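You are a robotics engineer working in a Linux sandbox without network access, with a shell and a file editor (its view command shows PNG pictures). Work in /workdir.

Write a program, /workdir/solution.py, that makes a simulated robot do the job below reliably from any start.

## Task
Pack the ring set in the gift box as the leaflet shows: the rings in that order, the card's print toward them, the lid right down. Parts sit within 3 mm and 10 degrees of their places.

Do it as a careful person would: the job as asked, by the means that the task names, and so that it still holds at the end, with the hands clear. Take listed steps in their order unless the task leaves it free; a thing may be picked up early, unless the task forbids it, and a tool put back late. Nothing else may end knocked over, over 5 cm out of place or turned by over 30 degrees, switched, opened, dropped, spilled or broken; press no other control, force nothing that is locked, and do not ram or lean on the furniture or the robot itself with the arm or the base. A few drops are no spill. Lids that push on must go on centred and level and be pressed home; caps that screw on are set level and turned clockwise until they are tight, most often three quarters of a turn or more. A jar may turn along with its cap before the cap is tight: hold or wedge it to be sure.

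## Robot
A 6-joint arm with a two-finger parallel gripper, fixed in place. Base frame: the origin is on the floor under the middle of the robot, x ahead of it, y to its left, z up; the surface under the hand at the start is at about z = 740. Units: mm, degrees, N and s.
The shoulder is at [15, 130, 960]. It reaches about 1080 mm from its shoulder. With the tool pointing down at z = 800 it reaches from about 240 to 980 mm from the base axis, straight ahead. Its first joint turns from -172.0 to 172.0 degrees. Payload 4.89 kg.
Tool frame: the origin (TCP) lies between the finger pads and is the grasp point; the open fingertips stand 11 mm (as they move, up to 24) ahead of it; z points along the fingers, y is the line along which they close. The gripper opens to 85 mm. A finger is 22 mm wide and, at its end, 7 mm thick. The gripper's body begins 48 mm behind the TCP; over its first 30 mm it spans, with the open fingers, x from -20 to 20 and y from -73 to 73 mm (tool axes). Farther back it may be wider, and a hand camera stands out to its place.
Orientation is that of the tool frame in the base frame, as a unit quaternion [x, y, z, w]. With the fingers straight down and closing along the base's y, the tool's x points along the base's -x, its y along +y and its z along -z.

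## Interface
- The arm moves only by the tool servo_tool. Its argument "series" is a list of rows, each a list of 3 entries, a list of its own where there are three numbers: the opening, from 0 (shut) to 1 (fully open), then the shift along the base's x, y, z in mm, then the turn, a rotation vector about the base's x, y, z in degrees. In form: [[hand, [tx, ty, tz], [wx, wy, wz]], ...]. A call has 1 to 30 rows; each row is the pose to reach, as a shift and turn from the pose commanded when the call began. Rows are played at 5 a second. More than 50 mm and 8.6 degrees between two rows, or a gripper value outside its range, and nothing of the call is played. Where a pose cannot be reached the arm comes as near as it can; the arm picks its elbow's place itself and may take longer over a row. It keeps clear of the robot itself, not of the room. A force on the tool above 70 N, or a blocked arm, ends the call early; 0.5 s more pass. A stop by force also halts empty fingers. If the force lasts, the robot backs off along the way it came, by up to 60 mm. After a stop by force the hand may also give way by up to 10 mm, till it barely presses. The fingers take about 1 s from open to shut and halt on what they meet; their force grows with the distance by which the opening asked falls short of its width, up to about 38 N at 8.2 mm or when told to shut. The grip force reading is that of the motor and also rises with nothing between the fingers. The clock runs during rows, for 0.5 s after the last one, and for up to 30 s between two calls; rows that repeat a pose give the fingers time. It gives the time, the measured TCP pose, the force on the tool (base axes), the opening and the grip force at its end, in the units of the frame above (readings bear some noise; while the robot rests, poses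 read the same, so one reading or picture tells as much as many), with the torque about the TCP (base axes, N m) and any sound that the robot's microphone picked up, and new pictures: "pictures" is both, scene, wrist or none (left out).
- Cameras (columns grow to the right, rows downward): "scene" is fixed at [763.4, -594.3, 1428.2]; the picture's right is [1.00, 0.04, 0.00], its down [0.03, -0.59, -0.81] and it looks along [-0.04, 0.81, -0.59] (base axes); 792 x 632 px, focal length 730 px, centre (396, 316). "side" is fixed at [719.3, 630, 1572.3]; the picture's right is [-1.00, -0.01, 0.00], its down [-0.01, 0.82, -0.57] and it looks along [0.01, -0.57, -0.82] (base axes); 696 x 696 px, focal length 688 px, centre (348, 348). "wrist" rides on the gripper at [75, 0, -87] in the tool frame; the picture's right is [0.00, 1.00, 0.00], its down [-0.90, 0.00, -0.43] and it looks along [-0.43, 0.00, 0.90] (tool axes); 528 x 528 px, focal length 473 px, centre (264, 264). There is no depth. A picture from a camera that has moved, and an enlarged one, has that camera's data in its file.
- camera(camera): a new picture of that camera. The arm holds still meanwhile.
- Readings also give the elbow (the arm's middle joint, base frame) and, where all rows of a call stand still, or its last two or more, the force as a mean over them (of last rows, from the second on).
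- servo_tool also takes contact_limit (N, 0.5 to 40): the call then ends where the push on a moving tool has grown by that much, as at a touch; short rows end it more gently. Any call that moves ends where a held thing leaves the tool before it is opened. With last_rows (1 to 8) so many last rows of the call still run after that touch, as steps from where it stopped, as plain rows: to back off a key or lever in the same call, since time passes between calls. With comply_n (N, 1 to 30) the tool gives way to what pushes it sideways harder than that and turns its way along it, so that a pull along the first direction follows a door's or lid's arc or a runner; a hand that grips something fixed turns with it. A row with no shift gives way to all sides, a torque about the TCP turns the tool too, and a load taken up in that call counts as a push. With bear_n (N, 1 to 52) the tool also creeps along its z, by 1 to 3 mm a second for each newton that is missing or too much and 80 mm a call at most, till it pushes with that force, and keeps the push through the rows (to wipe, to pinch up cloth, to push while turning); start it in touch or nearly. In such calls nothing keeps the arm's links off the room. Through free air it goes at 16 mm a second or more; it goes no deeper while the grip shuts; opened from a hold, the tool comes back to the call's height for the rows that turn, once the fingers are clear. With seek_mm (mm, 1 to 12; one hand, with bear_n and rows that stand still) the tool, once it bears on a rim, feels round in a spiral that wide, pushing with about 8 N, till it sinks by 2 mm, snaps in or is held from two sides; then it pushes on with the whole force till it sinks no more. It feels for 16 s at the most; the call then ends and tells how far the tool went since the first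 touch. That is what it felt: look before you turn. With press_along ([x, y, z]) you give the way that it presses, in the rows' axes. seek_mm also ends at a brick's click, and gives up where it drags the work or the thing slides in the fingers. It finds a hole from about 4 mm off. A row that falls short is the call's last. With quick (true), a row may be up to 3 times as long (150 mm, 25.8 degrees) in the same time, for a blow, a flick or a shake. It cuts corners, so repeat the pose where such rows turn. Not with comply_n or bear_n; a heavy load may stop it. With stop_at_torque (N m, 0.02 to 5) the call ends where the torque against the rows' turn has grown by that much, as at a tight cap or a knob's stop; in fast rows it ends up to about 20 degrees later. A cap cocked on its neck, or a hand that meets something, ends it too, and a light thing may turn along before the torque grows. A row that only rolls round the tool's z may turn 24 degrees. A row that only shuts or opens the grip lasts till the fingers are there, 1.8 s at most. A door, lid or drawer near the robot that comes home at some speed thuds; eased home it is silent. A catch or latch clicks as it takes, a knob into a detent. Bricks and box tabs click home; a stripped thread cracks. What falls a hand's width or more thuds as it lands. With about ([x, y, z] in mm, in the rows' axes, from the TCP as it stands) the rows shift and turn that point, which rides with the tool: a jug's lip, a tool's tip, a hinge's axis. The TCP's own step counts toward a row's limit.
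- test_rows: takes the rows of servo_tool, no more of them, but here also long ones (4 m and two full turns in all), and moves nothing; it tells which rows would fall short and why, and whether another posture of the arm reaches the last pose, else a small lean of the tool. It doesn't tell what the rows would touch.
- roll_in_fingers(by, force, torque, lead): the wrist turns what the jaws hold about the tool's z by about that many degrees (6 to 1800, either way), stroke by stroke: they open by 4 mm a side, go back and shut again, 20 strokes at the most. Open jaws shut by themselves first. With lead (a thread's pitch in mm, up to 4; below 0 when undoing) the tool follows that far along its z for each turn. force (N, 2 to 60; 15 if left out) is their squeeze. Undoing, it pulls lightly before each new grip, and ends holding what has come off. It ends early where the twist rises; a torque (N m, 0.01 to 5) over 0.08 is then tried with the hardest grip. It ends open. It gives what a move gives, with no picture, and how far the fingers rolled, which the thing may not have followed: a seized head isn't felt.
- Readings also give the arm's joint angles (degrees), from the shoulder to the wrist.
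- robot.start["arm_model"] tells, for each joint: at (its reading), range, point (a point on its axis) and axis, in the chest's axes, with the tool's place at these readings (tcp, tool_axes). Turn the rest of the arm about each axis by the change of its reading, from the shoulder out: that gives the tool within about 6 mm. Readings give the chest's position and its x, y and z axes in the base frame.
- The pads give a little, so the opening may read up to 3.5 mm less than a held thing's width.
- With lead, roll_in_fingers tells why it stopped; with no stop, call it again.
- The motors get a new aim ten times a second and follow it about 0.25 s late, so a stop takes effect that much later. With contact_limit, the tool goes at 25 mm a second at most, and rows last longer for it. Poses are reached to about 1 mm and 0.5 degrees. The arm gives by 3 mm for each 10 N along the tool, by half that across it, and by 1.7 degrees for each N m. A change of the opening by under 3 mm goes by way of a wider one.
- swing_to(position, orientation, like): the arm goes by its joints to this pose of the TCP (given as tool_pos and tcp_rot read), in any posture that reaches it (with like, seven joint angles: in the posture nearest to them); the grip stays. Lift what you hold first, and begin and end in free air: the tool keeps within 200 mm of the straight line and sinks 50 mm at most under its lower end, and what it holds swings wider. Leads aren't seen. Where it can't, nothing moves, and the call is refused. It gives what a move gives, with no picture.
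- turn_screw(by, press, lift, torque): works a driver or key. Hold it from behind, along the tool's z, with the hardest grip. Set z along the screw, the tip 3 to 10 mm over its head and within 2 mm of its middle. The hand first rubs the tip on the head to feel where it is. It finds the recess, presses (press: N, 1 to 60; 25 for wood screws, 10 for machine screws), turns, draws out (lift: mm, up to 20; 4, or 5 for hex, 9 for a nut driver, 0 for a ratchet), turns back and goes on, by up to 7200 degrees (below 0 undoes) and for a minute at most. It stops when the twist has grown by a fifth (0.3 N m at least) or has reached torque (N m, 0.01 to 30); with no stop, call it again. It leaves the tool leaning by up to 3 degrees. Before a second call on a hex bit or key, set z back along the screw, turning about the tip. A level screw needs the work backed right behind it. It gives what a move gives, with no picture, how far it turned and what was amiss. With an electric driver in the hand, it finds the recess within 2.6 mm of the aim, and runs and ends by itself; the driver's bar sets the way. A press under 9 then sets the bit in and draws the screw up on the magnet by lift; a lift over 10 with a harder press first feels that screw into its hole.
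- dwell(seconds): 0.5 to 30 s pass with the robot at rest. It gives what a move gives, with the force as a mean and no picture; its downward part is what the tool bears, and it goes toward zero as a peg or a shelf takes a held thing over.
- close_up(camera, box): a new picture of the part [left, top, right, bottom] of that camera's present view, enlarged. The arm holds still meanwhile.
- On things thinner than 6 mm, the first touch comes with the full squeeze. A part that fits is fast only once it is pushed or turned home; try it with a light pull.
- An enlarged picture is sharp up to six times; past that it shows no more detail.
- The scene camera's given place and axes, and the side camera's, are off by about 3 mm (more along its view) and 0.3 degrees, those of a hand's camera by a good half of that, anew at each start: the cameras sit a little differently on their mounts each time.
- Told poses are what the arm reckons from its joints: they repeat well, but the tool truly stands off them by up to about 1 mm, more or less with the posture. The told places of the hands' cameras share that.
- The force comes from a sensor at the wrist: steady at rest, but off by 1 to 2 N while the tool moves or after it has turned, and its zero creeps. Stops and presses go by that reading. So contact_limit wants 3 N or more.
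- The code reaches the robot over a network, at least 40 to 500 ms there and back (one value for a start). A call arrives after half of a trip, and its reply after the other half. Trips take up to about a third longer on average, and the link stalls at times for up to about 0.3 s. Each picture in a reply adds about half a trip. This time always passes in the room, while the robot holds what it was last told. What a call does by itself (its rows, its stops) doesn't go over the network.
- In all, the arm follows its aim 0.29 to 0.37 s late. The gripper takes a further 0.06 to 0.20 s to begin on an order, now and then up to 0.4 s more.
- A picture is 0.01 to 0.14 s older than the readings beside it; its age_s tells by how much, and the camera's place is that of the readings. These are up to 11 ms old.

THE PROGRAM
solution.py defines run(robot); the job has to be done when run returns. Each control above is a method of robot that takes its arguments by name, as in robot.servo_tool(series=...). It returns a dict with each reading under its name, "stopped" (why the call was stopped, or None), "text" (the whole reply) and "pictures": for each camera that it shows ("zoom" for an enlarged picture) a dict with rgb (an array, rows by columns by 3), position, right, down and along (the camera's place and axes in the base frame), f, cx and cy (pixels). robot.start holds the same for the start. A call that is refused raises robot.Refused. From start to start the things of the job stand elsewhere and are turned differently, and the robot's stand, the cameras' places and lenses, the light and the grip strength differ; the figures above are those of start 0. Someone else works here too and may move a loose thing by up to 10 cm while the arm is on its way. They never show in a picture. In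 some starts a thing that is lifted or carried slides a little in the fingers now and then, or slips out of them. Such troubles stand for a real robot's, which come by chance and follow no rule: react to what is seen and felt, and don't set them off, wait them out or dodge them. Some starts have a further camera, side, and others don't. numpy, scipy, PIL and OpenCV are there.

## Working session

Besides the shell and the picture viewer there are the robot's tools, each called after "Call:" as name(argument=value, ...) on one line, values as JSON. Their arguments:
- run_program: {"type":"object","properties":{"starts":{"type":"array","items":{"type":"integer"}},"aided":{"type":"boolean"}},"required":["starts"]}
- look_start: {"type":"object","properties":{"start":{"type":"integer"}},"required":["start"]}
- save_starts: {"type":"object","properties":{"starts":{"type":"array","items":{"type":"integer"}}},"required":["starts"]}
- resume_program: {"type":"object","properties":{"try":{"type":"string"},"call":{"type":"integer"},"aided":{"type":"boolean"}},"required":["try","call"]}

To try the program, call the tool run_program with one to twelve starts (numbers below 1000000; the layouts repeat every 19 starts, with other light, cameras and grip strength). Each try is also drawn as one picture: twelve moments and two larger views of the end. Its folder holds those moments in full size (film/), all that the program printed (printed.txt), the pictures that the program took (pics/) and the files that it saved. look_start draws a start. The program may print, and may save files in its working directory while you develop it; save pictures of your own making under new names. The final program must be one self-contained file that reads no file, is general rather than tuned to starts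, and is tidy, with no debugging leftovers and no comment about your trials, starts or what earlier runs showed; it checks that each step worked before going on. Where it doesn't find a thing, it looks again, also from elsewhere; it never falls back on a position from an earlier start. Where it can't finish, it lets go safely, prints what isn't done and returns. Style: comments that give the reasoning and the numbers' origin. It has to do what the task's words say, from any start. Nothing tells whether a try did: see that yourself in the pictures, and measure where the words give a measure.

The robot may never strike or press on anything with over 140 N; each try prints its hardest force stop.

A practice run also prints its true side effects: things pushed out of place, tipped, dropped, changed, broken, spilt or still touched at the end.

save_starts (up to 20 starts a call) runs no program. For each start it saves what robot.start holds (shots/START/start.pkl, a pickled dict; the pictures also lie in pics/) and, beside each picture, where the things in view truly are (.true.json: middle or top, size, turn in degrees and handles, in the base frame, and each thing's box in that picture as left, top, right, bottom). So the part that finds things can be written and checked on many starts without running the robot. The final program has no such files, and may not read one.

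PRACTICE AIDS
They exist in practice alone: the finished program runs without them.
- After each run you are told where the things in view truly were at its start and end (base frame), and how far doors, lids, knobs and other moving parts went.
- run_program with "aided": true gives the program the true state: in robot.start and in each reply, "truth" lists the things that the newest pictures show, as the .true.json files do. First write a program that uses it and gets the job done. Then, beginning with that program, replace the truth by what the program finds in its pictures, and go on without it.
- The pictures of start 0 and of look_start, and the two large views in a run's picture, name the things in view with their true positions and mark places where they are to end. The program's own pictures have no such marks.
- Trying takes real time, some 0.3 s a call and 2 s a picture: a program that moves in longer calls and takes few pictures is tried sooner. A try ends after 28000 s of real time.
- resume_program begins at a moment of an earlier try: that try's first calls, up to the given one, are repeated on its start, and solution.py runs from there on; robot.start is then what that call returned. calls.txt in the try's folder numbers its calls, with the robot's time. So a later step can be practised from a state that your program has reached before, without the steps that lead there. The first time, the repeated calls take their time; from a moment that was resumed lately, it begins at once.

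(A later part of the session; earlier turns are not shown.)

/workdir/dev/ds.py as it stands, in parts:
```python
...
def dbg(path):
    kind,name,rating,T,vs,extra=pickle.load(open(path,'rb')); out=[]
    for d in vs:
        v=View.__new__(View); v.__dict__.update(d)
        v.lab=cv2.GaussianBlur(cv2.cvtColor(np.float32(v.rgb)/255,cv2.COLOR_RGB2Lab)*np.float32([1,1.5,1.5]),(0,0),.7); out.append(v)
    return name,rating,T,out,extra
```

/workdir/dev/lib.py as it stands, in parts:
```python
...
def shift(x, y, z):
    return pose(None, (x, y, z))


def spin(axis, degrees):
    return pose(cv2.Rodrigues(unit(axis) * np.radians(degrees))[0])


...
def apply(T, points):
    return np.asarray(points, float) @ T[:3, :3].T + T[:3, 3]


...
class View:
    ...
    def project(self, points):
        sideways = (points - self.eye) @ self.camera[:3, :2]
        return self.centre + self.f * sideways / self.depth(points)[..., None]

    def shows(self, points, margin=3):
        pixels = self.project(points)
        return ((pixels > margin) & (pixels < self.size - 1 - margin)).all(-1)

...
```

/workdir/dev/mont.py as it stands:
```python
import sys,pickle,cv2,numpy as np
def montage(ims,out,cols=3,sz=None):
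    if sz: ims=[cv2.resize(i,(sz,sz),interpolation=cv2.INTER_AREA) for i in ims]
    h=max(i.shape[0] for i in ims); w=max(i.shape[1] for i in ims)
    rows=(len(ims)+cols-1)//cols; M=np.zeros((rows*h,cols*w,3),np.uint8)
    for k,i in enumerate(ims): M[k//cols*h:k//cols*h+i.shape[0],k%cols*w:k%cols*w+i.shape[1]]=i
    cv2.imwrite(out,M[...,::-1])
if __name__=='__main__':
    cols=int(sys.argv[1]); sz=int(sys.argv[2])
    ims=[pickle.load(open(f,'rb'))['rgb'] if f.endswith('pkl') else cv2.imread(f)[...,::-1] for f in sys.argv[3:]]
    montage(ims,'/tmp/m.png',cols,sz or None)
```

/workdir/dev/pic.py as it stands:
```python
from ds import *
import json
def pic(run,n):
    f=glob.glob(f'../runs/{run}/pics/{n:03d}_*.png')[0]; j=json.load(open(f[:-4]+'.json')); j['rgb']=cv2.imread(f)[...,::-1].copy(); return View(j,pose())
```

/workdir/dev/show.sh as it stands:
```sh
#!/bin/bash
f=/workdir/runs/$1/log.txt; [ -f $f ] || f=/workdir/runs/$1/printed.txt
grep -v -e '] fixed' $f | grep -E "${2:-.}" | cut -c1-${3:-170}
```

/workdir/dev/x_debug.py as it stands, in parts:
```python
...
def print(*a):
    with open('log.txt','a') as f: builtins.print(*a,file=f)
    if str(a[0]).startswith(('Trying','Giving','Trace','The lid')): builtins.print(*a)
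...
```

```bash
cd /workdir/dev; cat > b1.py <<'E'
import glob,cv2,numpy as np,json,re
rows={}
for f in glob.glob('../shots/*/pics/000_wrist.png')+glob.glob('../runs/*/pics/000_wrist.png'):
    s=int(re.search(r'(\d+)/pics',f).group(1))
    if s in rows: continue
    im=cv2.imread(f)[...,::-1]; sc=cv2.imread(f.replace('wrist','scene'))
    # finger top face as a brightness reference + table
    hsv=cv2.cvtColor(np.float32(im)/255,cv2.COLOR_RGB2HSV); wood=(hsv[...,0]>25)&(hsv[...,0]<65)&(hsv[...,1]>.15)
    rows[s]=(np.median(im[wood],0),np.median(im[440:500,5:30],(0,1)),f)
o=sorted(rows,key=lambda s:rows[s][0][2])
print(len(o)); print(' '.join('%d:%s'%(s,'/'.join('%d'%x for x in rows[s][0])) for s in o))
from mont import montage
montage([cv2.imread(rows[s][2])[...,::-1] for s in o[:4]+o[-8:]],'/tmp/m.png',4,330)
E
python3 b1.py
```

```text
124
52:153/119/69 34:119/94/71 14:151/125/74 62:103/97/75 1044:116/102/77 32:166/131/79 1031:109/104/81 70:125/117/85 1059:167/138/86 7:132/114/86 8:160/130/87 1032:137/116/87 26:121/109/87 1019:176/145/88 1022:175/146/88 1005:119/111/88 43:175/145/88 1054:165/139/89 1045:136/121/89 51:164/138/89 1028:174/143/90 45:183/148/90 54:172/142/90 1024:130/121/91 1051:125/114/91 23:165/139/91 1009:170/147/92 27:118/110/92 1033:194/158/93 1047:157/134/93 1041:184/153/93 1002:135/122/94 1006:140/129/97 1034:188/158/98 1049:135/124/98 1011:144/131/98 28:189/159/98 41:161/132/98 1003:171/144/99 1038:184/157/99 25:143/129/99 66:198/163/99 35:144/132/99 68:197/164/99 1029:186/160/100 1000:184/157/100 1001:178/154/100 1013:192/152/100 37:152/138/100 39:149/135/100 6:160/139/101 1025:188/161/101 16:162/143/101 48:187/159/101 3:191/162/102 1036:181/158/102 49:151/134/102 1050:149/135/103 1008:190/156/103 57:153/134/103 1012:148/137/104 1017:193/163/104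 1:153/134/104 40:136/127/105 20:144/134/105 1046:189/167/106 1004:183/154/106 1042:150/139/106 12:210/174/107 53:200/170/107 1020:220/177/108 1035:145/137/108 10:215/174/108 1023:166/139/108 36:197/164/108 61:197/164/108 19:198/166/108 1016:182/162/109 1037:211/177/109 15:155/140/109 5:214/179/111 1021:201/178/111 1043:165/148/111 30:163/146/111 1058:217/177/112 1027:161/150/112 47:230/188/112 22:167/147/112 50:159/140/113 4:166/150/114 11:195/173/115 44:218/181/115 24:196/162/116 46:212/181/116 1039:197/171/117 17:212/183/117 0:219/191/117 67:161/143/117 1026:152/146/118 1053:217/187/119 1040:220/191/120 1015:227/185/120 1057:160/153/121 33:209/186/121 56:225/192/121 29:203/183/121 31:205/187/122 60:198/172/122 1055:202/179/124 21:224/195/124 1030:219/189/125 1014:176/164/127 1048:216/190/129 1056:230/199/129 1010:178/164/129 1007:175/163/129 55:191/173/131 13:175/164/132 18:234/208/133 9:179/167/136 1052:236/208/136 1018:234/206/139 2:217/212/152 72:254/253/191
```

View /tmp/m.png

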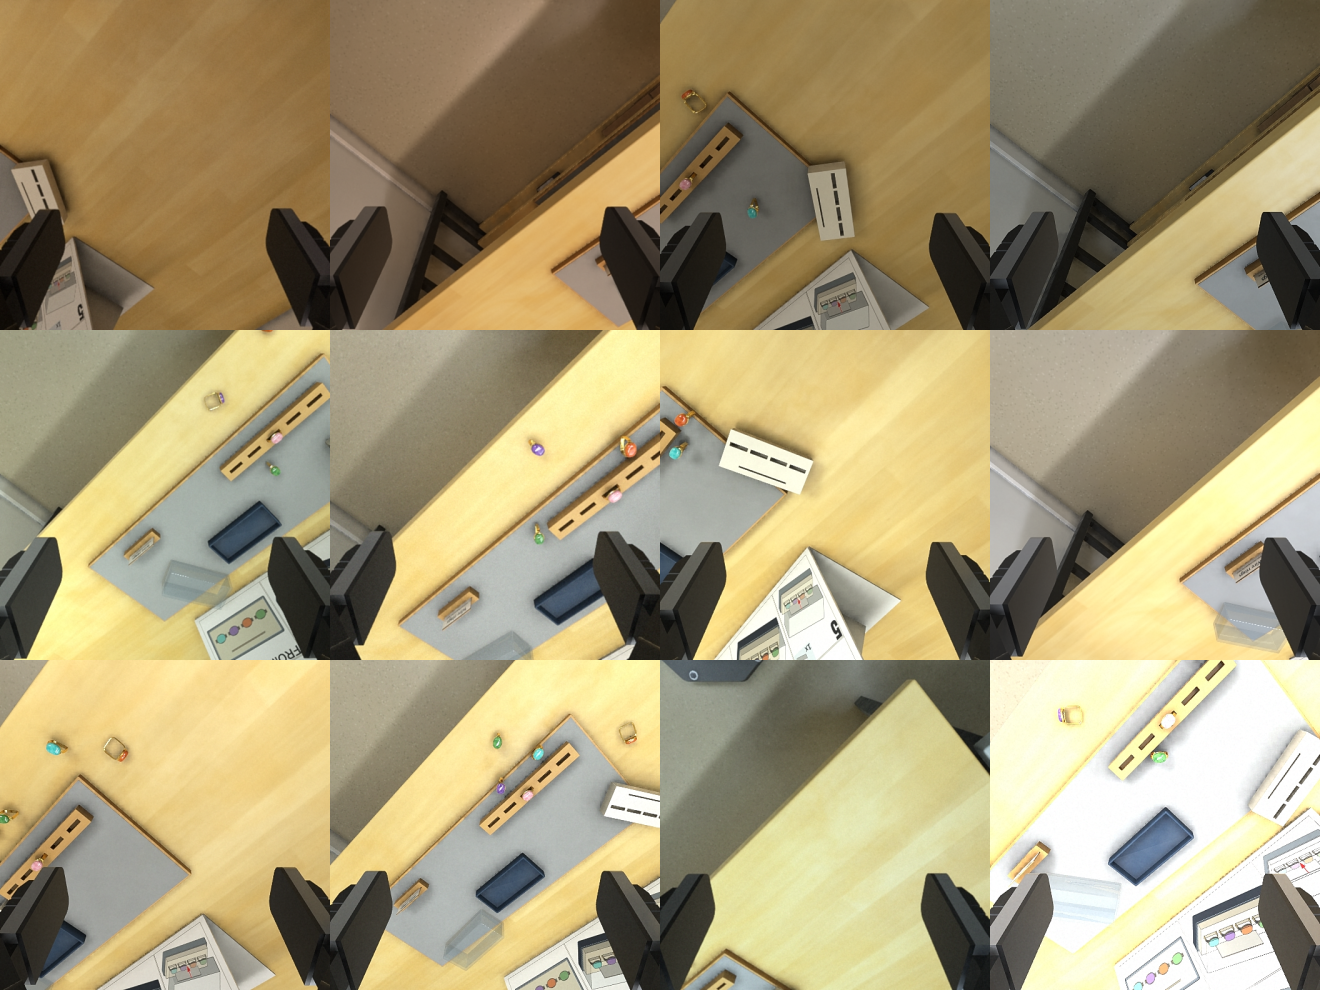

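```bash
cd /workdir/dev; cat > b2.py <<'E'
import glob,cv2,numpy as np,json,re
from mont import montage
fs=sorted(glob.glob('../runs/016_start72/pics/*_wrist.png'))
print([ (f[-13:-10],int(np.median(cv2.imread(f)[400:440,60:85]))) for f in fs])
for r in ('016_start70','015_start52','015_start47'):
    print([ int(np.median(cv2.imread(f)[400:440,60:85])) for f in sorted(glob.glob('../runs/%s/pics/*_wrist.png'%r))][:30])
for cam in('scene','side'):
    rows={}
    for f in glob.glob('../shots/*/pics/000_%s.png'%cam)+glob.glob('../runs/*/pics/000_%s.png'%cam):
        s=int(re.search(r'(\d+)/pics',f).group(1))
        if s not in rows: rows[s]=int(np.percentile(cv2.imread(f)[...,1],85))
    o=sorted(rows,key=rows.get); print(cam,len(o),[(s,rows[s]) for s in o[:5]+o[-5:]])
z=sorted(glob.glob('../runs/016_start72/pics/*_zoom.png'))
montage([cv2.imread(f)[...,::-1] for f in [z[0],z[1],z[3],z[5]]+z[-12:-8]+z[-22:-18]],'/tmp/m.png',4,330)
E
python3 b2.py
```

```text
[('000', 92), ('002', 86), ('005', 82), ('008', 81), ('011', 82), ('015', 71), ('019', 80), ('022', 74), ('026', 252), ('031', 79), ('034', 83), ('036', 77), ('039', 79), ('041', 77), ('044', 84), ('047', 89), ('049', 84), ('052', 88), ('058', 77), ('060', 72), ('063', 66), ('067', 85), ('069', 83), ('072', 82), ('086', 85), ('092', 87), ('099', 79), ('115', 92), ('121', 82), ('128', 89), ('137', 75), ('144', 72), ('150', 74), ('158', 85), ('164', 82), ('170', 89), ('192', 93), ('194', 84), ('196', 77), ('210', 72), ('212', 67), ('214', 77), ('227', 80), ('229', 79), ('231', 84)]
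[48, 45, 45, 44, 34, 40, 40, 136, 44, 39, 42, 47, 43, 41, 44, 42, 41, 41, 45, 42, 46, 41, 39, 38, 40, 39, 44, 46, 42, 51]
[25, 25, 23, 28, 19, 23, 22, 82, 23, 23, 23, 23, 23, 23, 27, 24, 24, 22, 25, 24, 22, 23, 24, 24, 24, 24, 24, 25, 26, 22]
[49, 41, 47, 41, 35, 38, 38, 145, 43, 42, 43, 42, 44, 44, 47, 41, 45, 45, 42, 49, 41, 43, 44, 41, 39, 48, 40, 44, 44, 44]
scene 124 [(1047, 137), (14, 145), (1009, 154), (52, 154), (1059, 155), (1057, 226), (1014, 227), (56, 230), (2, 242), (18, 253)]
side 124 [(11, 140), (6, 144), (14, 147), (1031, 148), (1032, 150), (1046, 220), (1004, 221), (17, 222), (33, 225), (1001, 227)]
```

View /tmp/m.png

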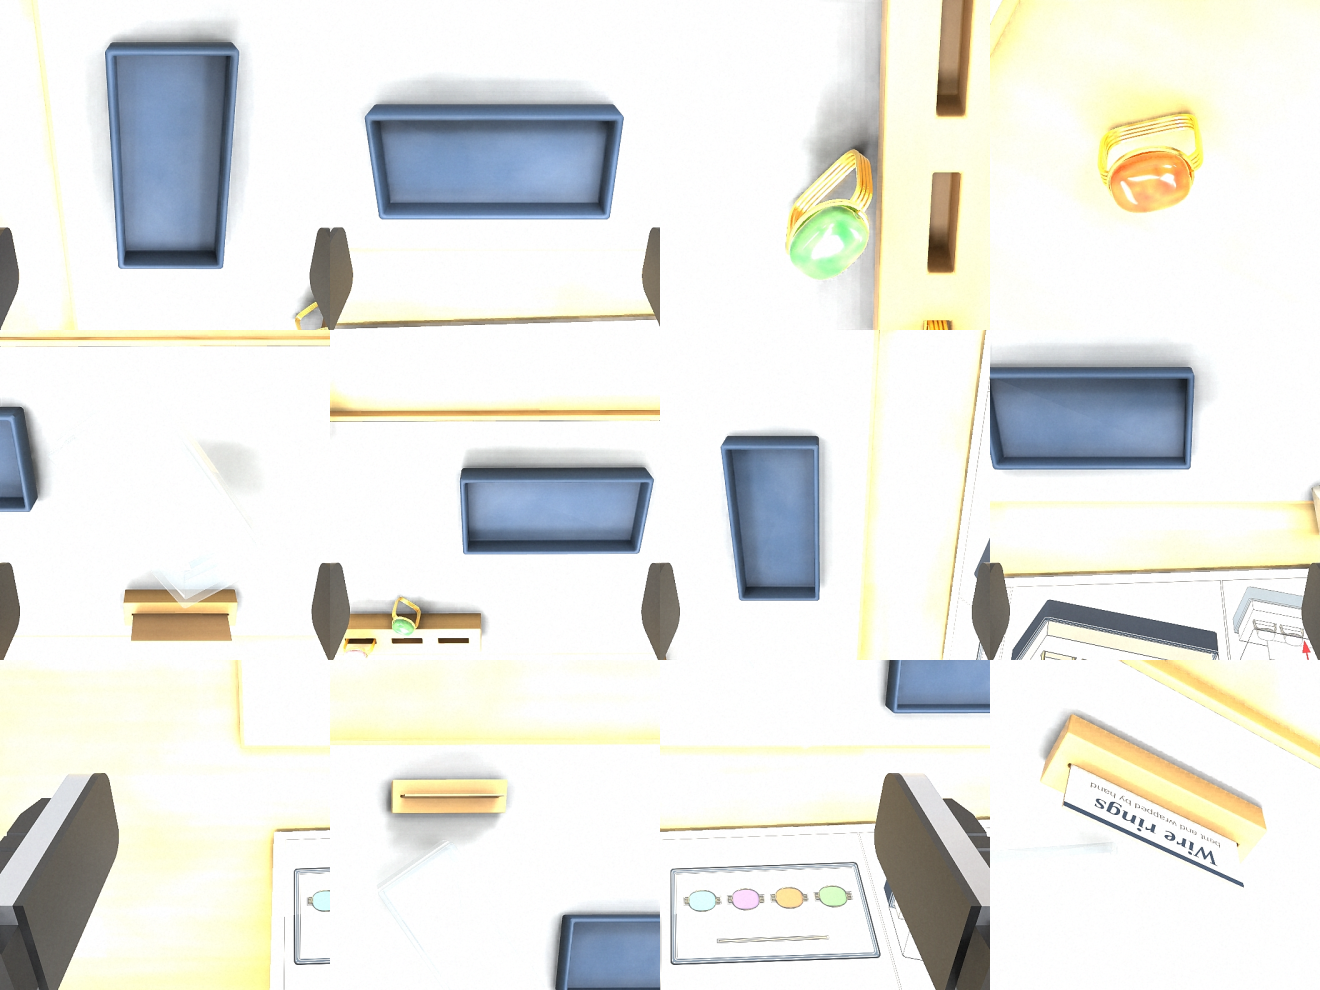

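Call:
save_starts(starts=[72,58,59,63,64,65,69,71,73,74,75,76,77,78,79,80,81,82,83,91])

```text
shots/72: start.pkl, pics/000_scene.true.json, pics/000_wrist.true.json, pics/000_side.true.json
shots/58: start.pkl, pics/000_scene.true.json, pics/000_wrist.true.json, pics/000_side.true.json
shots/59: start.pkl, pics/000_scene.true.json, pics/000_wrist.true.json, pics/000_side.true.json
shots/63: start.pkl, pics/000_scene.true.json, pics/000_wrist.true.json, pics/000_side.true.json
shots/64: start.pkl, pics/000_scene.true.json, pics/000_wrist.true.json, pics/000_side.true.json
shots/65: start.pkl, pics/000_scene.true.json, pics/000_wrist.true.json, pics/000_side.true.json
shots/69: start.pkl, pics/000_scene.true.json, pics/000_wrist.true.json, pics/000_side.true.json
shots/71: start.pkl, pics/000_scene.true.json, pics/000_wrist.true.json, pics/000_side.true.json
shots/73: start.pkl, pics/000_scene.true.json, pics/000_wrist.true.json, pics/000_side.true.json
shots/74: start.pkl, pics/000_scene.true.json, pics/000_wrist.true.json, pics/000_side.true.json
shots/75: start.pkl, pics/000_scene.true.json, pics/000_wrist.true.json, pics/000_side.true.json
shots/76: start.pkl, pics/000_scene.true.json, pics/000_wrist.true.json, pics/000_side.true.json
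shots/77: start.pkl, pics/000_scene.true.json, pics/000_wrist.true.json, pics/000_side.true.json
shots/78: start.pkl, pics/000_scene.true.json, pics/000_wrist.true.json, pics/000_side.true.json
shots/79: start.pkl, pics/000_scene.true.json, pics/000_wrist.true.json, pics/000_side.true.json
shots/80: start.pkl, pics/000_scene.true.json, pics/000_wrist.true.json, pics/000_side.true.json
shots/81: start.pkl, pics/000_scene.true.json, pics/000_wrist.true.json, pics/000_side.true.json
shots/82: start.pkl, pics/000_scene.true.json, pics/000_wrist.true.json, pics/000_side.true.json
shots/83: start.pkl, pics/000_scene.true.json, pics/000_wrist.true.json, pics/000_side.true.json
shots/91: start.pkl, pics/000_scene.true.json, pics/000_wrist.true.json, pics/000_side.true.json
```

```bash
cd /workdir/dev; python3 mont.py 7 220 $(for s in 72 58 59 63 64 65 69 71 73 74 75 76 77 78 79 80 81 82 83 91; do echo ../shots/$s/pics/000_wrist.png; done) ../runs/016_start72/pics/000_wrist.png
```

```text
(no output)
```

View /tmp/m.png

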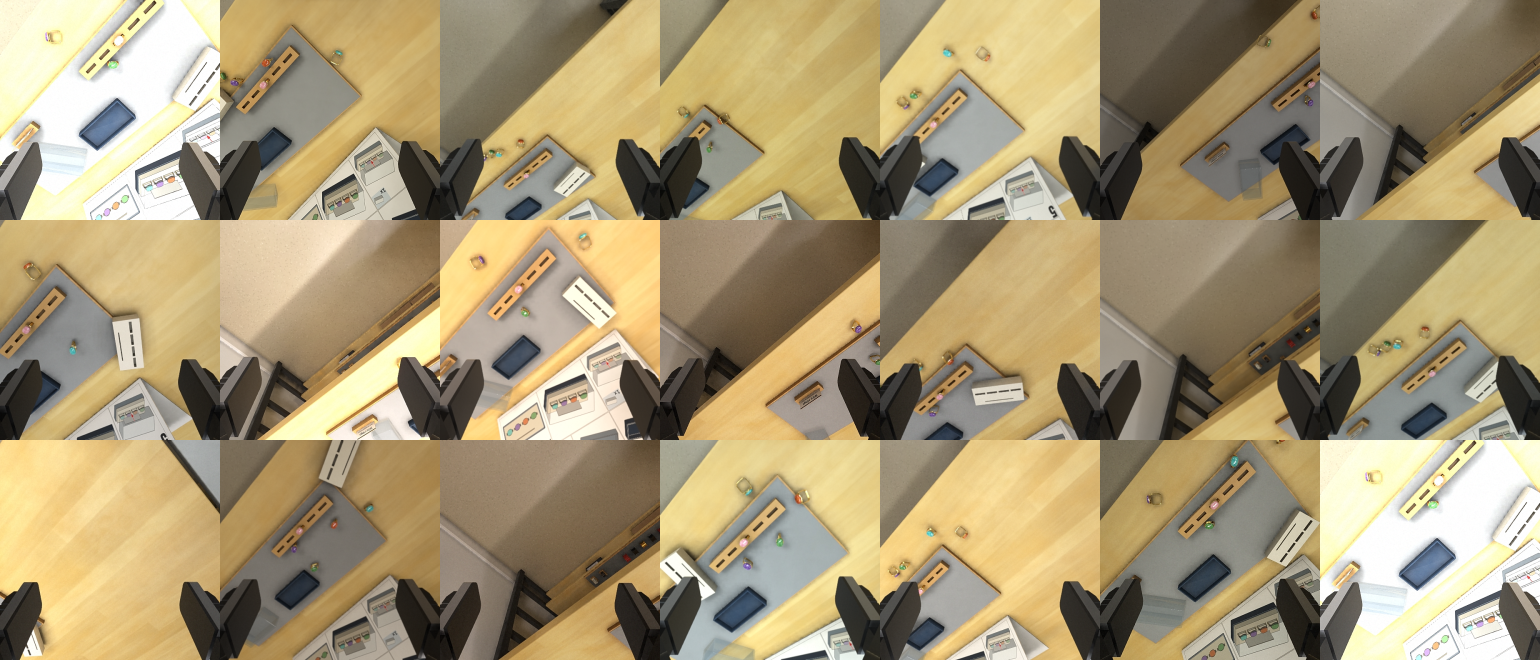

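```bash
cd /workdir/dev; cat > b3.py <<'E'
from pic import *
import re
rows={}
for f in glob.glob('../shots/*/pics/000_wrist.png')+glob.glob('../runs/*/pics/000_wrist.png'):
    s=int(re.search(r'(\d+)/pics',f).group(1))
    if s in rows: continue
    im=cv2.imread(f); rows[s]=(int(np.median(im[400:440,60:85])+np.median(im[400:440,-85:-60]))//2,int(np.percentile(im[...,0],90)),int(im.mean()))
o=sorted(rows,key=rows.get); print(len(o),[rows[s][0] for s in o]); print([(s,rows[s]) for s in o[-14:]])
o=sorted(rows,key=lambda s:rows[s][2]); print([rows[s][2] for s in o]); print(o[-10:])
for run in ('016_start72','016_start70','016_start56','015_start52','015_start47'):
    l=open(f'../runs/{run}/log.txt').read() if glob.glob(f'../runs/{run}/log.txt') else open(f'../runs/{run}/printed.txt').read()
    m=re.search(r'board \S+ \[ *(\S+) +(\S+) +(\S+) *\]',l); B=shift(*map(float,m.groups()))@spin(Z,-45)
    P=apply(B,[(x,y,0) for x in range(-240,241,10) for y in range(-90,91,10)]); out=[]
    for f in sorted(glob.glob(f'../runs/{run}/pics/*_wrist.png'))[:17]:
        v=pic(run,int(f[-13:-10])) if f[-13:-10]!='000' else None
        if v is None: continue
        p=v.project(P[v.shows(P)]).astype(int); 
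        if len(p)>5: out.append('%d/%d'%(np.median(v.rgb[p[:,1],p[:,0],2]),v.rgb.mean()))
    print(run,' '.join(out))
E
python3 b3.py
```

```text
143 [25, 27, 29, 30, 30, 30, 30, 32, 33, 33, 33, 33, 33, 33, 34, 34, 34, 34, 35, 35, 35, 35, 35, 35, 36, 36, 36, 36, 36, 36, 37, 37, 37, 37, 37, 37, 37, 37, 37, 37, 38, 38, 38, 38, 38, 38, 38, 38, 39, 39, 39, 39, 39, 40, 40, 40, 40, 40, 40, 40, 40, 40, 41, 41, 41, 41, 41, 41, 41, 41, 41, 41, 42, 42, 42, 42, 42, 42, 42, 42, 43, 43, 43, 43, 43, 44, 44, 44, 44, 44, 44, 44, 44, 44, 45, 45, 46, 46, 46, 46, 46, 47, 47, 47, 47, 47, 47, 47, 47, 47, 47, 48, 48, 48, 48, 48, 48, 49, 49, 49, 50, 50, 50, 51, 51, 51, 51, 51, 51, 51, 52, 52, 52, 52, 53, 55, 56, 57, 60, 62, 63, 64, 86]
[(82, (51, 183, 165)), (35, (52, 151, 127)), (1027, (52, 153, 131)), (83, (52, 156, 163)), (1007, (52, 174, 148)), (74, (53, 216, 172)), (40, (55, 178, 139)), (1026, (56, 181, 150)), (9, (57, 189, 151)), (39, (60, 144, 125)), (1010, (62, 185, 153)), (73, (63, 201, 156)), (1014, (64, 189, 155)), (72, (86, 255, 218))]
[91, 98, 102, 102, 102, 104, 104, 108, 108, 109, 109, 110, 111, 111, 111, 112, 112, 112, 112, 114, 115, 116, 116, 117, 118, 119, 119, 120, 120, 120, 121, 121, 121, 122, 122, 122, 123, 123, 123, 123, 124, 124, 124, 124, 125, 125, 126, 126, 126, 126, 126, 126, 126, 126, 126, 126, 127, 127, 127, 127, 128, 129, 129, 129, 129, 129, 130, 131, 131, 131, 131, 132, 132, 133, 133, 133, 133, 134, 135, 135, 135, 135, 135, 136, 137, 137, 137, 138, 138, 138, 139, 139, 139, 140, 140, 140, 141, 142, 142, 143, 144, 144, 146, 146, 147, 147, 147, 147, 148, 148, 148, 149, 150, 150, 150, 150, 150, 150, 151, 152, 152, 152, 152, 153, 155, 155, 156, 157, 158, 161, 162, 163, 163, 164, 165, 165, 165, 166, 169, 172, 173, 175, 218]
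[1015, 1018, 82, 21, 1052, 1056, 74, 79, 18, 72]
016_start72 241/213 229/208 237/214 235/212 229/198 234/197 216/191 223/189 224/210 233/209 228/211 224/210 219/200 247/220 246/212 240/211
016_start70 72/104 121/129 129/137 115/112 120/111 117/113 118/111 125/137 117/121 128/137 131/144 127/131 133/137 124/137 118/126 133/137
016_start56 144/159 131/141 153/163 127/130 135/132 137/138 119/122 143/155 133/140 155/149 142/154 142/149 167/161 139/153 136/146 176/169
015_start52 96/106 81/92 101/110 81/84 79/80 77/77 74/71 81/94 84/93 92/97 82/96 85/94 92/97 97/110 86/96 94/99
015_start47 90/141 139/151 134/148 122/123 124/117 121/115 124/116 128/146 129/141 138/152 126/144 133/146 139/153 141/159 125/137 139/155
```

```bash
cd /workdir/dev; python3 mont.py 4 330 ../runs/016_start72/pics/{015_wrist,016_zoom,019_wrist,020_zoom,058_wrist,069_wrist,086_wrist,087_zoom}.png ../runs/016_start56/pics/0{15,16,17,18,19,20}_*.png; python3 -c "import cv2;print(cv2.__version__, cv2.createLineSegmentDetector())"
```

```text
4.12.0 < cv2.LineSegmentDetector 0x7fa969c58c10>[ WARN:0@0.144] global loadsave.cpp:275 findDecoder imread_('../runs/016_start56/pics/017_*.png'): can't open/read file: check file path/integrity
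Traceback (most recent call last):
  File "/workdir/dev/mont.py", line 10, in <module>
    ims=[pickle.load(open(f,'rb'))['rgb'] if f.endswith('pkl') else cv2.imread(f)[...,::-1] for f in sys.argv[3:]]
                                                                    ~~~~~~~~~~~~~^^^^^^^^^^
TypeError: 'NoneType' object is not subscriptable
```

View /tmp/m.png

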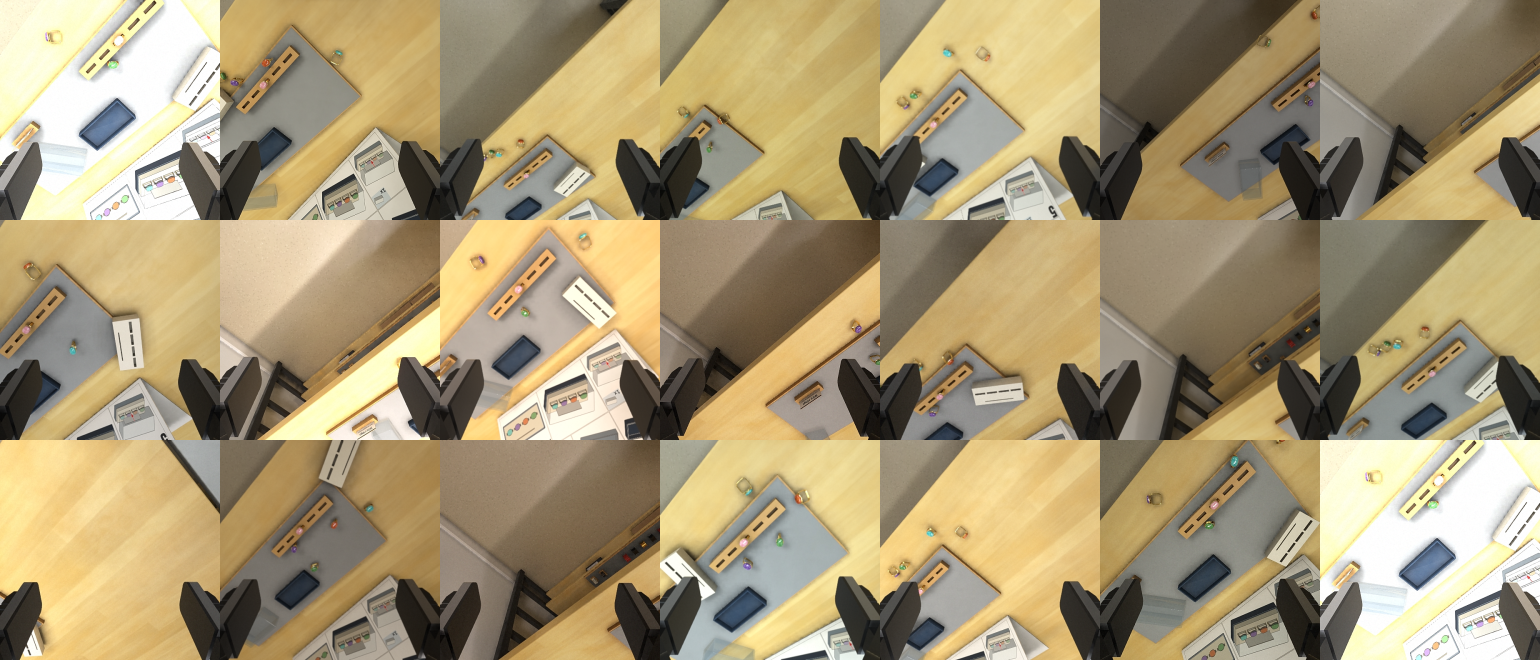

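```bash
cd /workdir/dev; python3 mont.py 4 260 ../runs/016_start72/pics/{015_wrist,016_zoom,019_wrist,020_zoom,058_wrist,069_wrist,086_wrist,087_zoom}.png ../runs/016_start56/pics/0{15,16,19,20}_*.png
```

```text
(no output)
```

View /tmp/m.png

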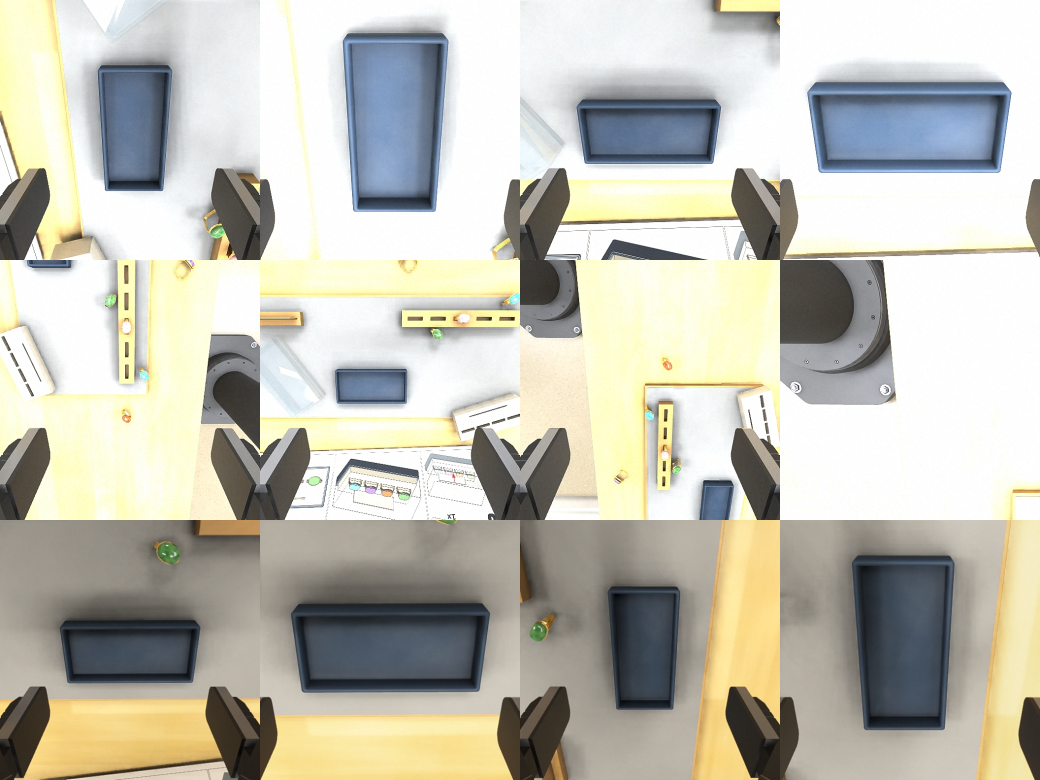

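```bash
cd /workdir/dev; for s in 56 60 61 67 68; do echo == $s; ./show.sh 016_start$s | sed -n '/DROP card/,$p' | grep -v -e 'stock' -e settled | head -14 | cut -c1-150; done; python3 mont.py 5 330 $(for s in 56 57 60 61 62 66 67 68 70; do ls ../runs/016_start$s/film/* | tail -1; done); ls ../runs/016_start56/film
```

```text
== 56
Trace DROP card row 12 of 13
Trying again: injected drop.
[340 726s] expect card #47 0.29/2 at [ 786.8 -204.3  770.6] yaw -44.1 tilt 1.9 TRUE [764.0, -28.0, 788.0] -45.0 48 d [-0.01 -0.41  0.1  -0.16 -1.86  0
[340 726s] measure card #48 0.60/2 at [ 787.9 -197.6  747.4] yaw 135.2 tilt 96.2 TRUE [764.0, -28.0, 788.0] -45.0 48
[342 732s] expect card #49 0.20/3 at [ 786.7 -204.2  770.7] yaw -44.2 tilt 1.6 TRUE [764.0, -28.0, 788.0] -45.0 48 d [-0.14 -0.34  0.17 -0.02 -1.55  0
[342 732s] measure card #50 0.66/3 at [ 793.8 -203.8  747.1] yaw 135.4 tilt 98.9 TRUE [764.0, -28.0, 788.0] -45.0 48
[345 742s] expect card #51 0.17/4 at [ 786.5 -203.7  770.6] yaw -44.8 tilt 0.8 TRUE [764.0, -28.0, 788.0] -45.0 48 d [-0.64 -0.15  0.07  0.8  -0.01  0
[345 742s] measure card #52 0.51/4 at [ 794.2 -204.7  747.8] yaw 135.3 tilt 99.1 TRUE [764.0, -28.0, 788.0] -45.0 48
[350 759s] measure card #53 0.46/2 at [ 997.1 -137.9  741.8] yaw 113.8 tilt 98.2 TRUE [764.0, -28.0, 788.0] -45.0 48
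[353 768s] measure card #54 0.44/3 at [ 998.2 -137.5  741.4] yaw 113.1 tilt 102.0 TRUE [764.0, -28.0, 788.0] -45.0 48
[355 774s] measure card #55 0.34/4 at [ 995.3 -139.5  746.6] yaw 115.9 tilt 97.3 TRUE [764.0, -28.0, 788.0] -45.0 48
[359 786s] measure card #56 0.08/2 at [738.3 -58.6 739.6] yaw 36.2 tilt 97.8 TRUE [764.0, -28.0, 788.0] -45.0 48
[370 814s] measure card #57 0.02/2 at [782.1 -55.2 748. ] yaw 155.3 tilt 90.0 TRUE [764.0, -28.0, 788.0] -45.0 48
[374 825s] measure card #58 0.68/2 at [1028.7 -134.   746. ] yaw 113.1 tilt 75.1 TRUE [764.0, -28.0, 788.0] -45.0 48
== 60
Trace DROP card row 9 of 12
Trying again: injected drop.
[381 846s] expect card #55 0.30/2 at [ 820.9 -167.9  771.5] yaw -44.9 tilt 1.9 TRUE [839.0, 34.0, 752.0] -45.0 90 d [ 0.04 -0.68  0.28  1.94 -0.02  0.
[381 846s] measure card #56 0.64/2 at [ 827.3 -167.8  758. ] yaw 135.0 tilt 117.8 TRUE [839.0, 34.0, 752.0] -45.0 90
[383 852s] expect card #57 0.23/3 at [ 820.9 -168.1  771.5] yaw -44.9 tilt 1.6 TRUE [839.0, 34.0, 752.0] -45.0 90 d [ 0.15 -0.75  0.31  1.64  0.16  0.
[383 852s] measure card #58 0.58/3 at [ 829.8 -173.1  753. ] yaw 135.0 tilt 101.1 TRUE [839.0, 34.0, 752.0] -45.0 90
[386 862s] expect card #59 0.18/4 at [ 820.9 -168.1  771.5] yaw -44.9 tilt 1.6 TRUE [839.0, 34.0, 752.0] -45.0 90 d [ 0.15 -0.76  0.31  1.63  0.16  0.
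[386 862s] measure card #60 0.33/4 at [ 788.9 -223.1  747.5] yaw 45.0 tilt 90.0 TRUE [839.0, 34.0, 752.0] -45.0 90
[390 876s] measure card #61 0.96/2 at [839.   34.3 752.6] yaw 134.8 tilt 89.8 TRUE [839.0, 34.0, 752.0] -45.0 90
[394 886s] expect card #62 0.94/2 at [838.9  34.1 752.6] yaw 134.7 tilt 89.1 TRUE [839.0, 34.0, 752.0] -45.0 90 d [-0.02  0.03 -0.2  -0.78 -0.02 -0.05
[394 886s] home card [  9.42  34.53 -30.61   0.34 125.99 128.07] w 84.8 0.0 F [-0.6, -0.9, -2.0]
[394 886s] plan card 140
[394 886s] plan card 90
[394 886s] plan card 90
== 61
Trace DROP card row 8 of 12
Trying again: injected drop.
[398 819s] expect card #57 0.30/2 at [785.5 -63.6 771.1] yaw -44.8 tilt 1.6 TRUE [796.0, 106.0, 778.0] -44.0 90 d [-0.26 -0.81  0.08  1.6  -0.26  0.22
[398 819s] measure card #58 0.43/2 at [785.9 -56.6 748.6] yaw 136.0 tilt 97.0 TRUE [796.0, 106.0, 778.0] -44.0 90
[400 825s] expect card #59 0.22/3 at [785.5 -63.6 771.2] yaw -44.9 tilt 1.4 TRUE [796.0, 106.0, 778.0] -44.0 90 d [-0.3  -0.82  0.19  1.42 -0.07  0.13
[400 825s] measure card #60 0.60/3 at [785.1 -56.5 757.3] yaw 135.3 tilt 118.3 TRUE [796.0, 106.0, 778.0] -44.0 90
[403 835s] expect card #61 0.17/4 at [785.8 -63.6 771.4] yaw -45.3 tilt 2.2 TRUE [796.0, 106.0, 778.0] -44.0 90 d [-0.08 -0.61  0.38  1.9   1.03 -0.34
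[403 835s] measure card #62 0.49/4 at [787.6 -62.5 751. ] yaw 135.0 tilt 107.9 TRUE [796.0, 106.0, 778.0] -44.0 90
[409 856s] measure card #63 0.53/2 at [286.1 265.4 735.1] yaw 135.0 tilt 85.4 TRUE [796.0, 106.0, 778.0] -44.0 90
[412 865s] measure card #64 0.24/3 at [275.4 180.6 752.1] yaw 51.2 tilt 99.9 TRUE [796.0, 106.0, 778.0] -44.0 90
[416 877s] measure card #65 0.45/2 at [490.6   8.8 754. ] yaw 122.6 tilt 74.1 TRUE [796.0, 106.0, 778.0] -44.0 90
[419 887s] measure card #66 0.33/3 at [490.6   8.8 754.1] yaw 122.7 tilt 74.3 TRUE [796.0, 106.0, 778.0] -44.0 90
[429 913s] measure card #67 0.47/2 at [598.4  75.2 719.9] yaw 134.7 tilt 83.0 TRUE [796.0, 106.0, 778.0] -44.0 90
[432 923s] measure card #68 0.45/3 at [619.2  89.  739.1] yaw 135.0 tilt 85.0 TRUE [796.0, 106.0, 778.0] -44.0 90
== 67
Trace DROP card row 10 of 12
Trying again: injected drop.
[280 524s] expect card #39 0.29/2 at [ 856.5 -133.9  770. ] yaw -44.3 tilt 1.5 TRUE [844.0, 51.0, 783.0] -45.0 0 d [-0.03 -0.71  0.15  0.52 -1.4   0.6
[280 524s] measure card #40 0.62/2 at [ 857.  -126.5  746.9] yaw 134.3 tilt 97.1 TRUE [844.0, 51.0, 783.0] -45.0 0
[282 530s] expect card #41 0.35/3 at [ 856.3 -133.7  768.1] yaw -44.6 tilt 3.1 TRUE [844.0, 51.0, 783.0] -45.0 0 d [-0.31 -0.73 -1.7   3.12 -0.36  0.3
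[282 530s] measure card #42 0.60/3 at [ 857.2 -126.6  745.9] yaw 134.7 tilt 99.8 TRUE [844.0, 51.0, 783.0] -45.0 0
[285 540s] expect card #43 0.28/4 at [ 856.4 -133.8  768.1] yaw -44.7 tilt 3.1 TRUE [844.0, 51.0, 783.0] -45.0 0 d [-0.14 -0.76 -1.75  3.07 -0.2   0.3
[285 540s] measure card #44 0.48/4 at [ 856.1 -126.7  747.7] yaw 135.2 tilt 100.4 TRUE [844.0, 51.0, 783.0] -45.0 0
[289 554s] measure card #45 0.00/2 at [790.2  22.9 747.2] yaw 128.9 tilt 89.9 TRUE [844.0, 51.0, 783.0] -45.0 0
[293 564s] measure card #46 0.38/2 at [633.1 -77.7 741.1] yaw 135.0 tilt 76.8 TRUE [844.0, 51.0, 783.0] -45.0 0
[295 571s] measure card #47 0.29/3 at [ 620.8 -116.6  744.7] yaw 137.4 tilt 67.2 TRUE [844.0, 51.0, 783.0] -45.0 0
[306 597s] measure card #48 0.66/2 at [1075.9  -87.8  734.8] yaw 65.9 tilt 77.7 TRUE [844.0, 51.0, 783.0] -45.0 0
[308 600s] measure card #49 0.72/3 at [1063.4  -81.9  746.7] yaw 67.0 tilt 84.9 TRUE [844.0, 51.0, 783.0] -45.0 0
[312 609s] expect card #50 0.34/2 at [1064.1  -82.3  747. ] yaw 67.4 tilt 84.9 TRUE [844.0, 51.0, 783.0] -45.0 0 d [-0.15  0.22  0.83 -0.12  0.51 -0.3
== 68
Trace DROP card row 8 of 12
Trying again: injected drop.
[442 940s] expect card #57 0.30/2 at [821.  -98.1 771.2] yaw -44.7 tilt 1.2 TRUE [829.0, 68.0, 778.0] -41.0 90 d [ 0.03 -0.87  0.12  0.92 -0.71  0.33]
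[442 940s] measure card #58 0.54/2 at [816.1 -84.7 750.1] yaw 134.9 tilt 102.7 TRUE [829.0, 68.0, 778.0] -41.0 90
[444 946s] expect card #59 0.21/3 at [821.  -97.7 771.7] yaw -45.2 tilt 1.3 TRUE [829.0, 68.0, 778.0] -41.0 90 d [-0.17 -0.61  0.56  1.22  0.57 -0.18]
[444 946s] measure card #60 0.56/3 at [ 793.6 -138.3  750.8] yaw 135.0 tilt 85.6 TRUE [829.0, 68.0, 778.0] -41.0 90
[447 957s] expect card #61 0.16/4 at [821.2 -97.8 771.4] yaw -45.5 tilt 2.3 TRUE [829.0, 68.0, 778.0] -41.0 90 d [ 0.02 -0.55  0.32  1.79  1.39 -0.49]
[447 957s] measure card #62 0.38/4 at [818.  -88.6 751.3] yaw 138.2 tilt 106.9 TRUE [829.0, 68.0, 778.0] -41.0 90
[451 973s] measure card #63 0.45/2 at [562.5  -6.6 741.1] yaw 134.9 tilt 81.5 TRUE [829.0, 68.0, 778.0] -41.0 90
[453 981s] measure card #64 0.17/3 at [573.2 -14.  746.7] yaw 128.7 tilt 79.3 TRUE [829.0, 68.0, 778.0] -41.0 90
[457 993s] measure card #65 0.91/2 at [670.4  59.1 751.8] yaw 135.0 tilt 93.7 TRUE [829.0, 68.0, 778.0] -41.0 90
[461 1003s] expect card #66 0.37/2 at [670.6  59.  752. ] yaw -45.1 tilt 93.2 TRUE [829.0, 68.0, 778.0] -41.0 90 d [ 0.2  -0.13 -0.01  0.52  0.15 -0.2
[461 1003s] measure card #67 0.74/2 at [646.7  75.5 758.3] yaw 135.0 tilt 52.5 TRUE [829.0, 68.0, 778.0] -41.0 90
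[463 1011s] expect card #68 0.25/3 at [670.6  59.  752. ] yaw -45.1 tilt 93.1 TRUE [829.0, 68.0, 778.0] -41.0 90 d [ 0.19 -0.13  0.01  0.62  0.2  -0.3
00_0s.png
01_55s.png
02_90s.png
03_177s.png
04_285s.png
05_443s.png
06_615s.png
07_851s.png
08_1065s.png
09_1326s.png
10_1552s.png
11_1855s.png
```

```bash
cd /workdir/dev; cat > c1.py <<'E'
from ds import *
import re
# pictures in which the fallen card shows
def cases():
    for s in (56,57,60,61,62,66,67,68,70):
        run=f'../runs/016_start{s}'; l=open(run+'/log.txt').read(); l=l[l.index('DROP card'):]
        m=re.search(r'card #.*TRUE \[(.*?)\] (\S+) (\S+)',l); P=np.array(eval(m.group(1)))
        for n in re.findall(r'(?:measure|expect) \w+ #(\d+)',l):
            name,r,T,V,_=dbg(run+'/d%03d.pkl'%int(n))
            if all(v.shows(P,60) for v in V): yield s,int(n),name,P,float(m.group(2)),float(m.group(3)),V; break
if __name__=='__main__':
    ims=[]
    for s,n,name,P,yaw,t,V in cases(): print(s,n,name,P,t,len(V)); ims+=[v.rgb for v in V[:2]]
    montage(ims,'/tmp/m.png',6,250)
E
python3 c1.py; ./show.sh 016_start60 | sed -n '/#62/,$p' | grep -v -e 'stock' -e settled | head -24 | cut -c1-170
```

```text
56 56 card [764. -28. 788.] 48.0 2
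57 65 card [843. 192. 783.] 0.0 2
60 61 card [839.  34. 752.] 90.0 2
62 58 card [808. 156. 783.] 0.0 2
66 57 card [732. 141. 752.] 90.0 2
67 45 card [844.  51. 783.] 0.0 2
70 66 card [803. 137. 752.] 90.0 2
[394 886s] expect card #62 0.94/2 at [838.9  34.1 752.6] yaw 134.7 tilt 89.1 TRUE [839.0, 34.0, 752.0] -45.0 90 d [-0.02  0.03 -0.2  -0.78 -0.02 -0.05]
[394 886s] home card [  9.42  34.53 -30.61   0.34 125.99 128.07] w 84.8 0.0 F [-0.6, -0.9, -2.0]
[394 886s] plan card 140
[394 886s] plan card 90
[394 886s] plan card 90
[394 886s] plan card 23 w 60.0 spare 7 cost 21 slants 1 0 goal [669.25  90.63 752.78]
[397 892s] last card #63 0.94/1 at [838.7  34.1 752.8] yaw 134.7 tilt 89.1 TRUE [839.0, 34.0, 752.0] -45.0 90 d [ 0.09  0.19 -0.15 -0.   -0.   -0.  ]
   [400] NOTE stopped in row 6: the force on the tool changed by as much as was aske {}
[402 902s] gripped card w 54.1 0.9 F [0.3, -0.2, 6.4]
Trying again: the card is not in the fingers.
[418 936s] expect card #64 0.32/2 at [ 821.  -167.9  771.5] yaw -44.5 tilt 1.7 TRUE [839.0, 33.0, 752.0] -45.0 90 d [ 0.08 -0.55  0.28  1.5  -0.8   0.47]
[418 936s] measure card #65 0.61/2 at [ 820.4 -164.1  751.6] yaw 135.0 tilt 115.1 TRUE [839.0, 33.0, 752.0] -45.0 90
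[420 944s] expect card #66 0.23/3 at [ 820.9 -167.8  771.7] yaw -44.7 tilt 1.5 TRUE [839.0, 33.0, 752.0] -45.0 90 d [-0.03 -0.52  0.42  1.4  -0.49  0.31]
[420 944s] measure card #67 0.62/3 at [ 828.5 -168.3  747.9] yaw 135.7 tilt 98.3 TRUE [839.0, 33.0, 752.0] -45.0 90
[423 954s] expect card #68 0.18/4 at [ 820.9 -167.8  771.6] yaw -44.7 tilt 1.5 TRUE [839.0, 33.0, 752.0] -45.0 90 d [-0.03 -0.52  0.41  1.42 -0.32  0.25]
[423 954s] measure card #69 0.34/4 at [ 786.8 -221.7  751.7] yaw 45.0 tilt 90.0 TRUE [839.0, 33.0, 752.0] -45.0 90
[427 970s] measure card #70 0.97/2 at [839.4  34.3 753. ] yaw 134.8 tilt 89.5 TRUE [839.0, 33.0, 752.0] -45.0 90
[431 980s] expect card #71 0.97/2 at [839.   34.1 752.7] yaw 134.8 tilt 89.0 TRUE [839.0, 33.0, 752.0] -45.0 90 d [ 0.13 -0.31 -0.42 -0.5   0.02 -0.09]
[431 980s] home card [  9.58  34.59 -30.55   0.27 125.94 128.13] w 84.8 0.0 F [0.1, -0.4, -0.2]
[431 980s] plan card 140
[431 980s] plan card 90
[431 980s] plan card 90
[431 980s] plan card 23 w 60.0 spare 7 cost 21 slants 1 0 goal [669.25  90.63 752.78]
[434 986s] last card #72 0.97/1 at [839.2  34.  752.7] yaw 134.8 tilt 89.0 TRUE [839.0, 33.0, 752.0] -45.0 90 d [-0.13  0.04  0.04  0.    0.    0.  ]
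```

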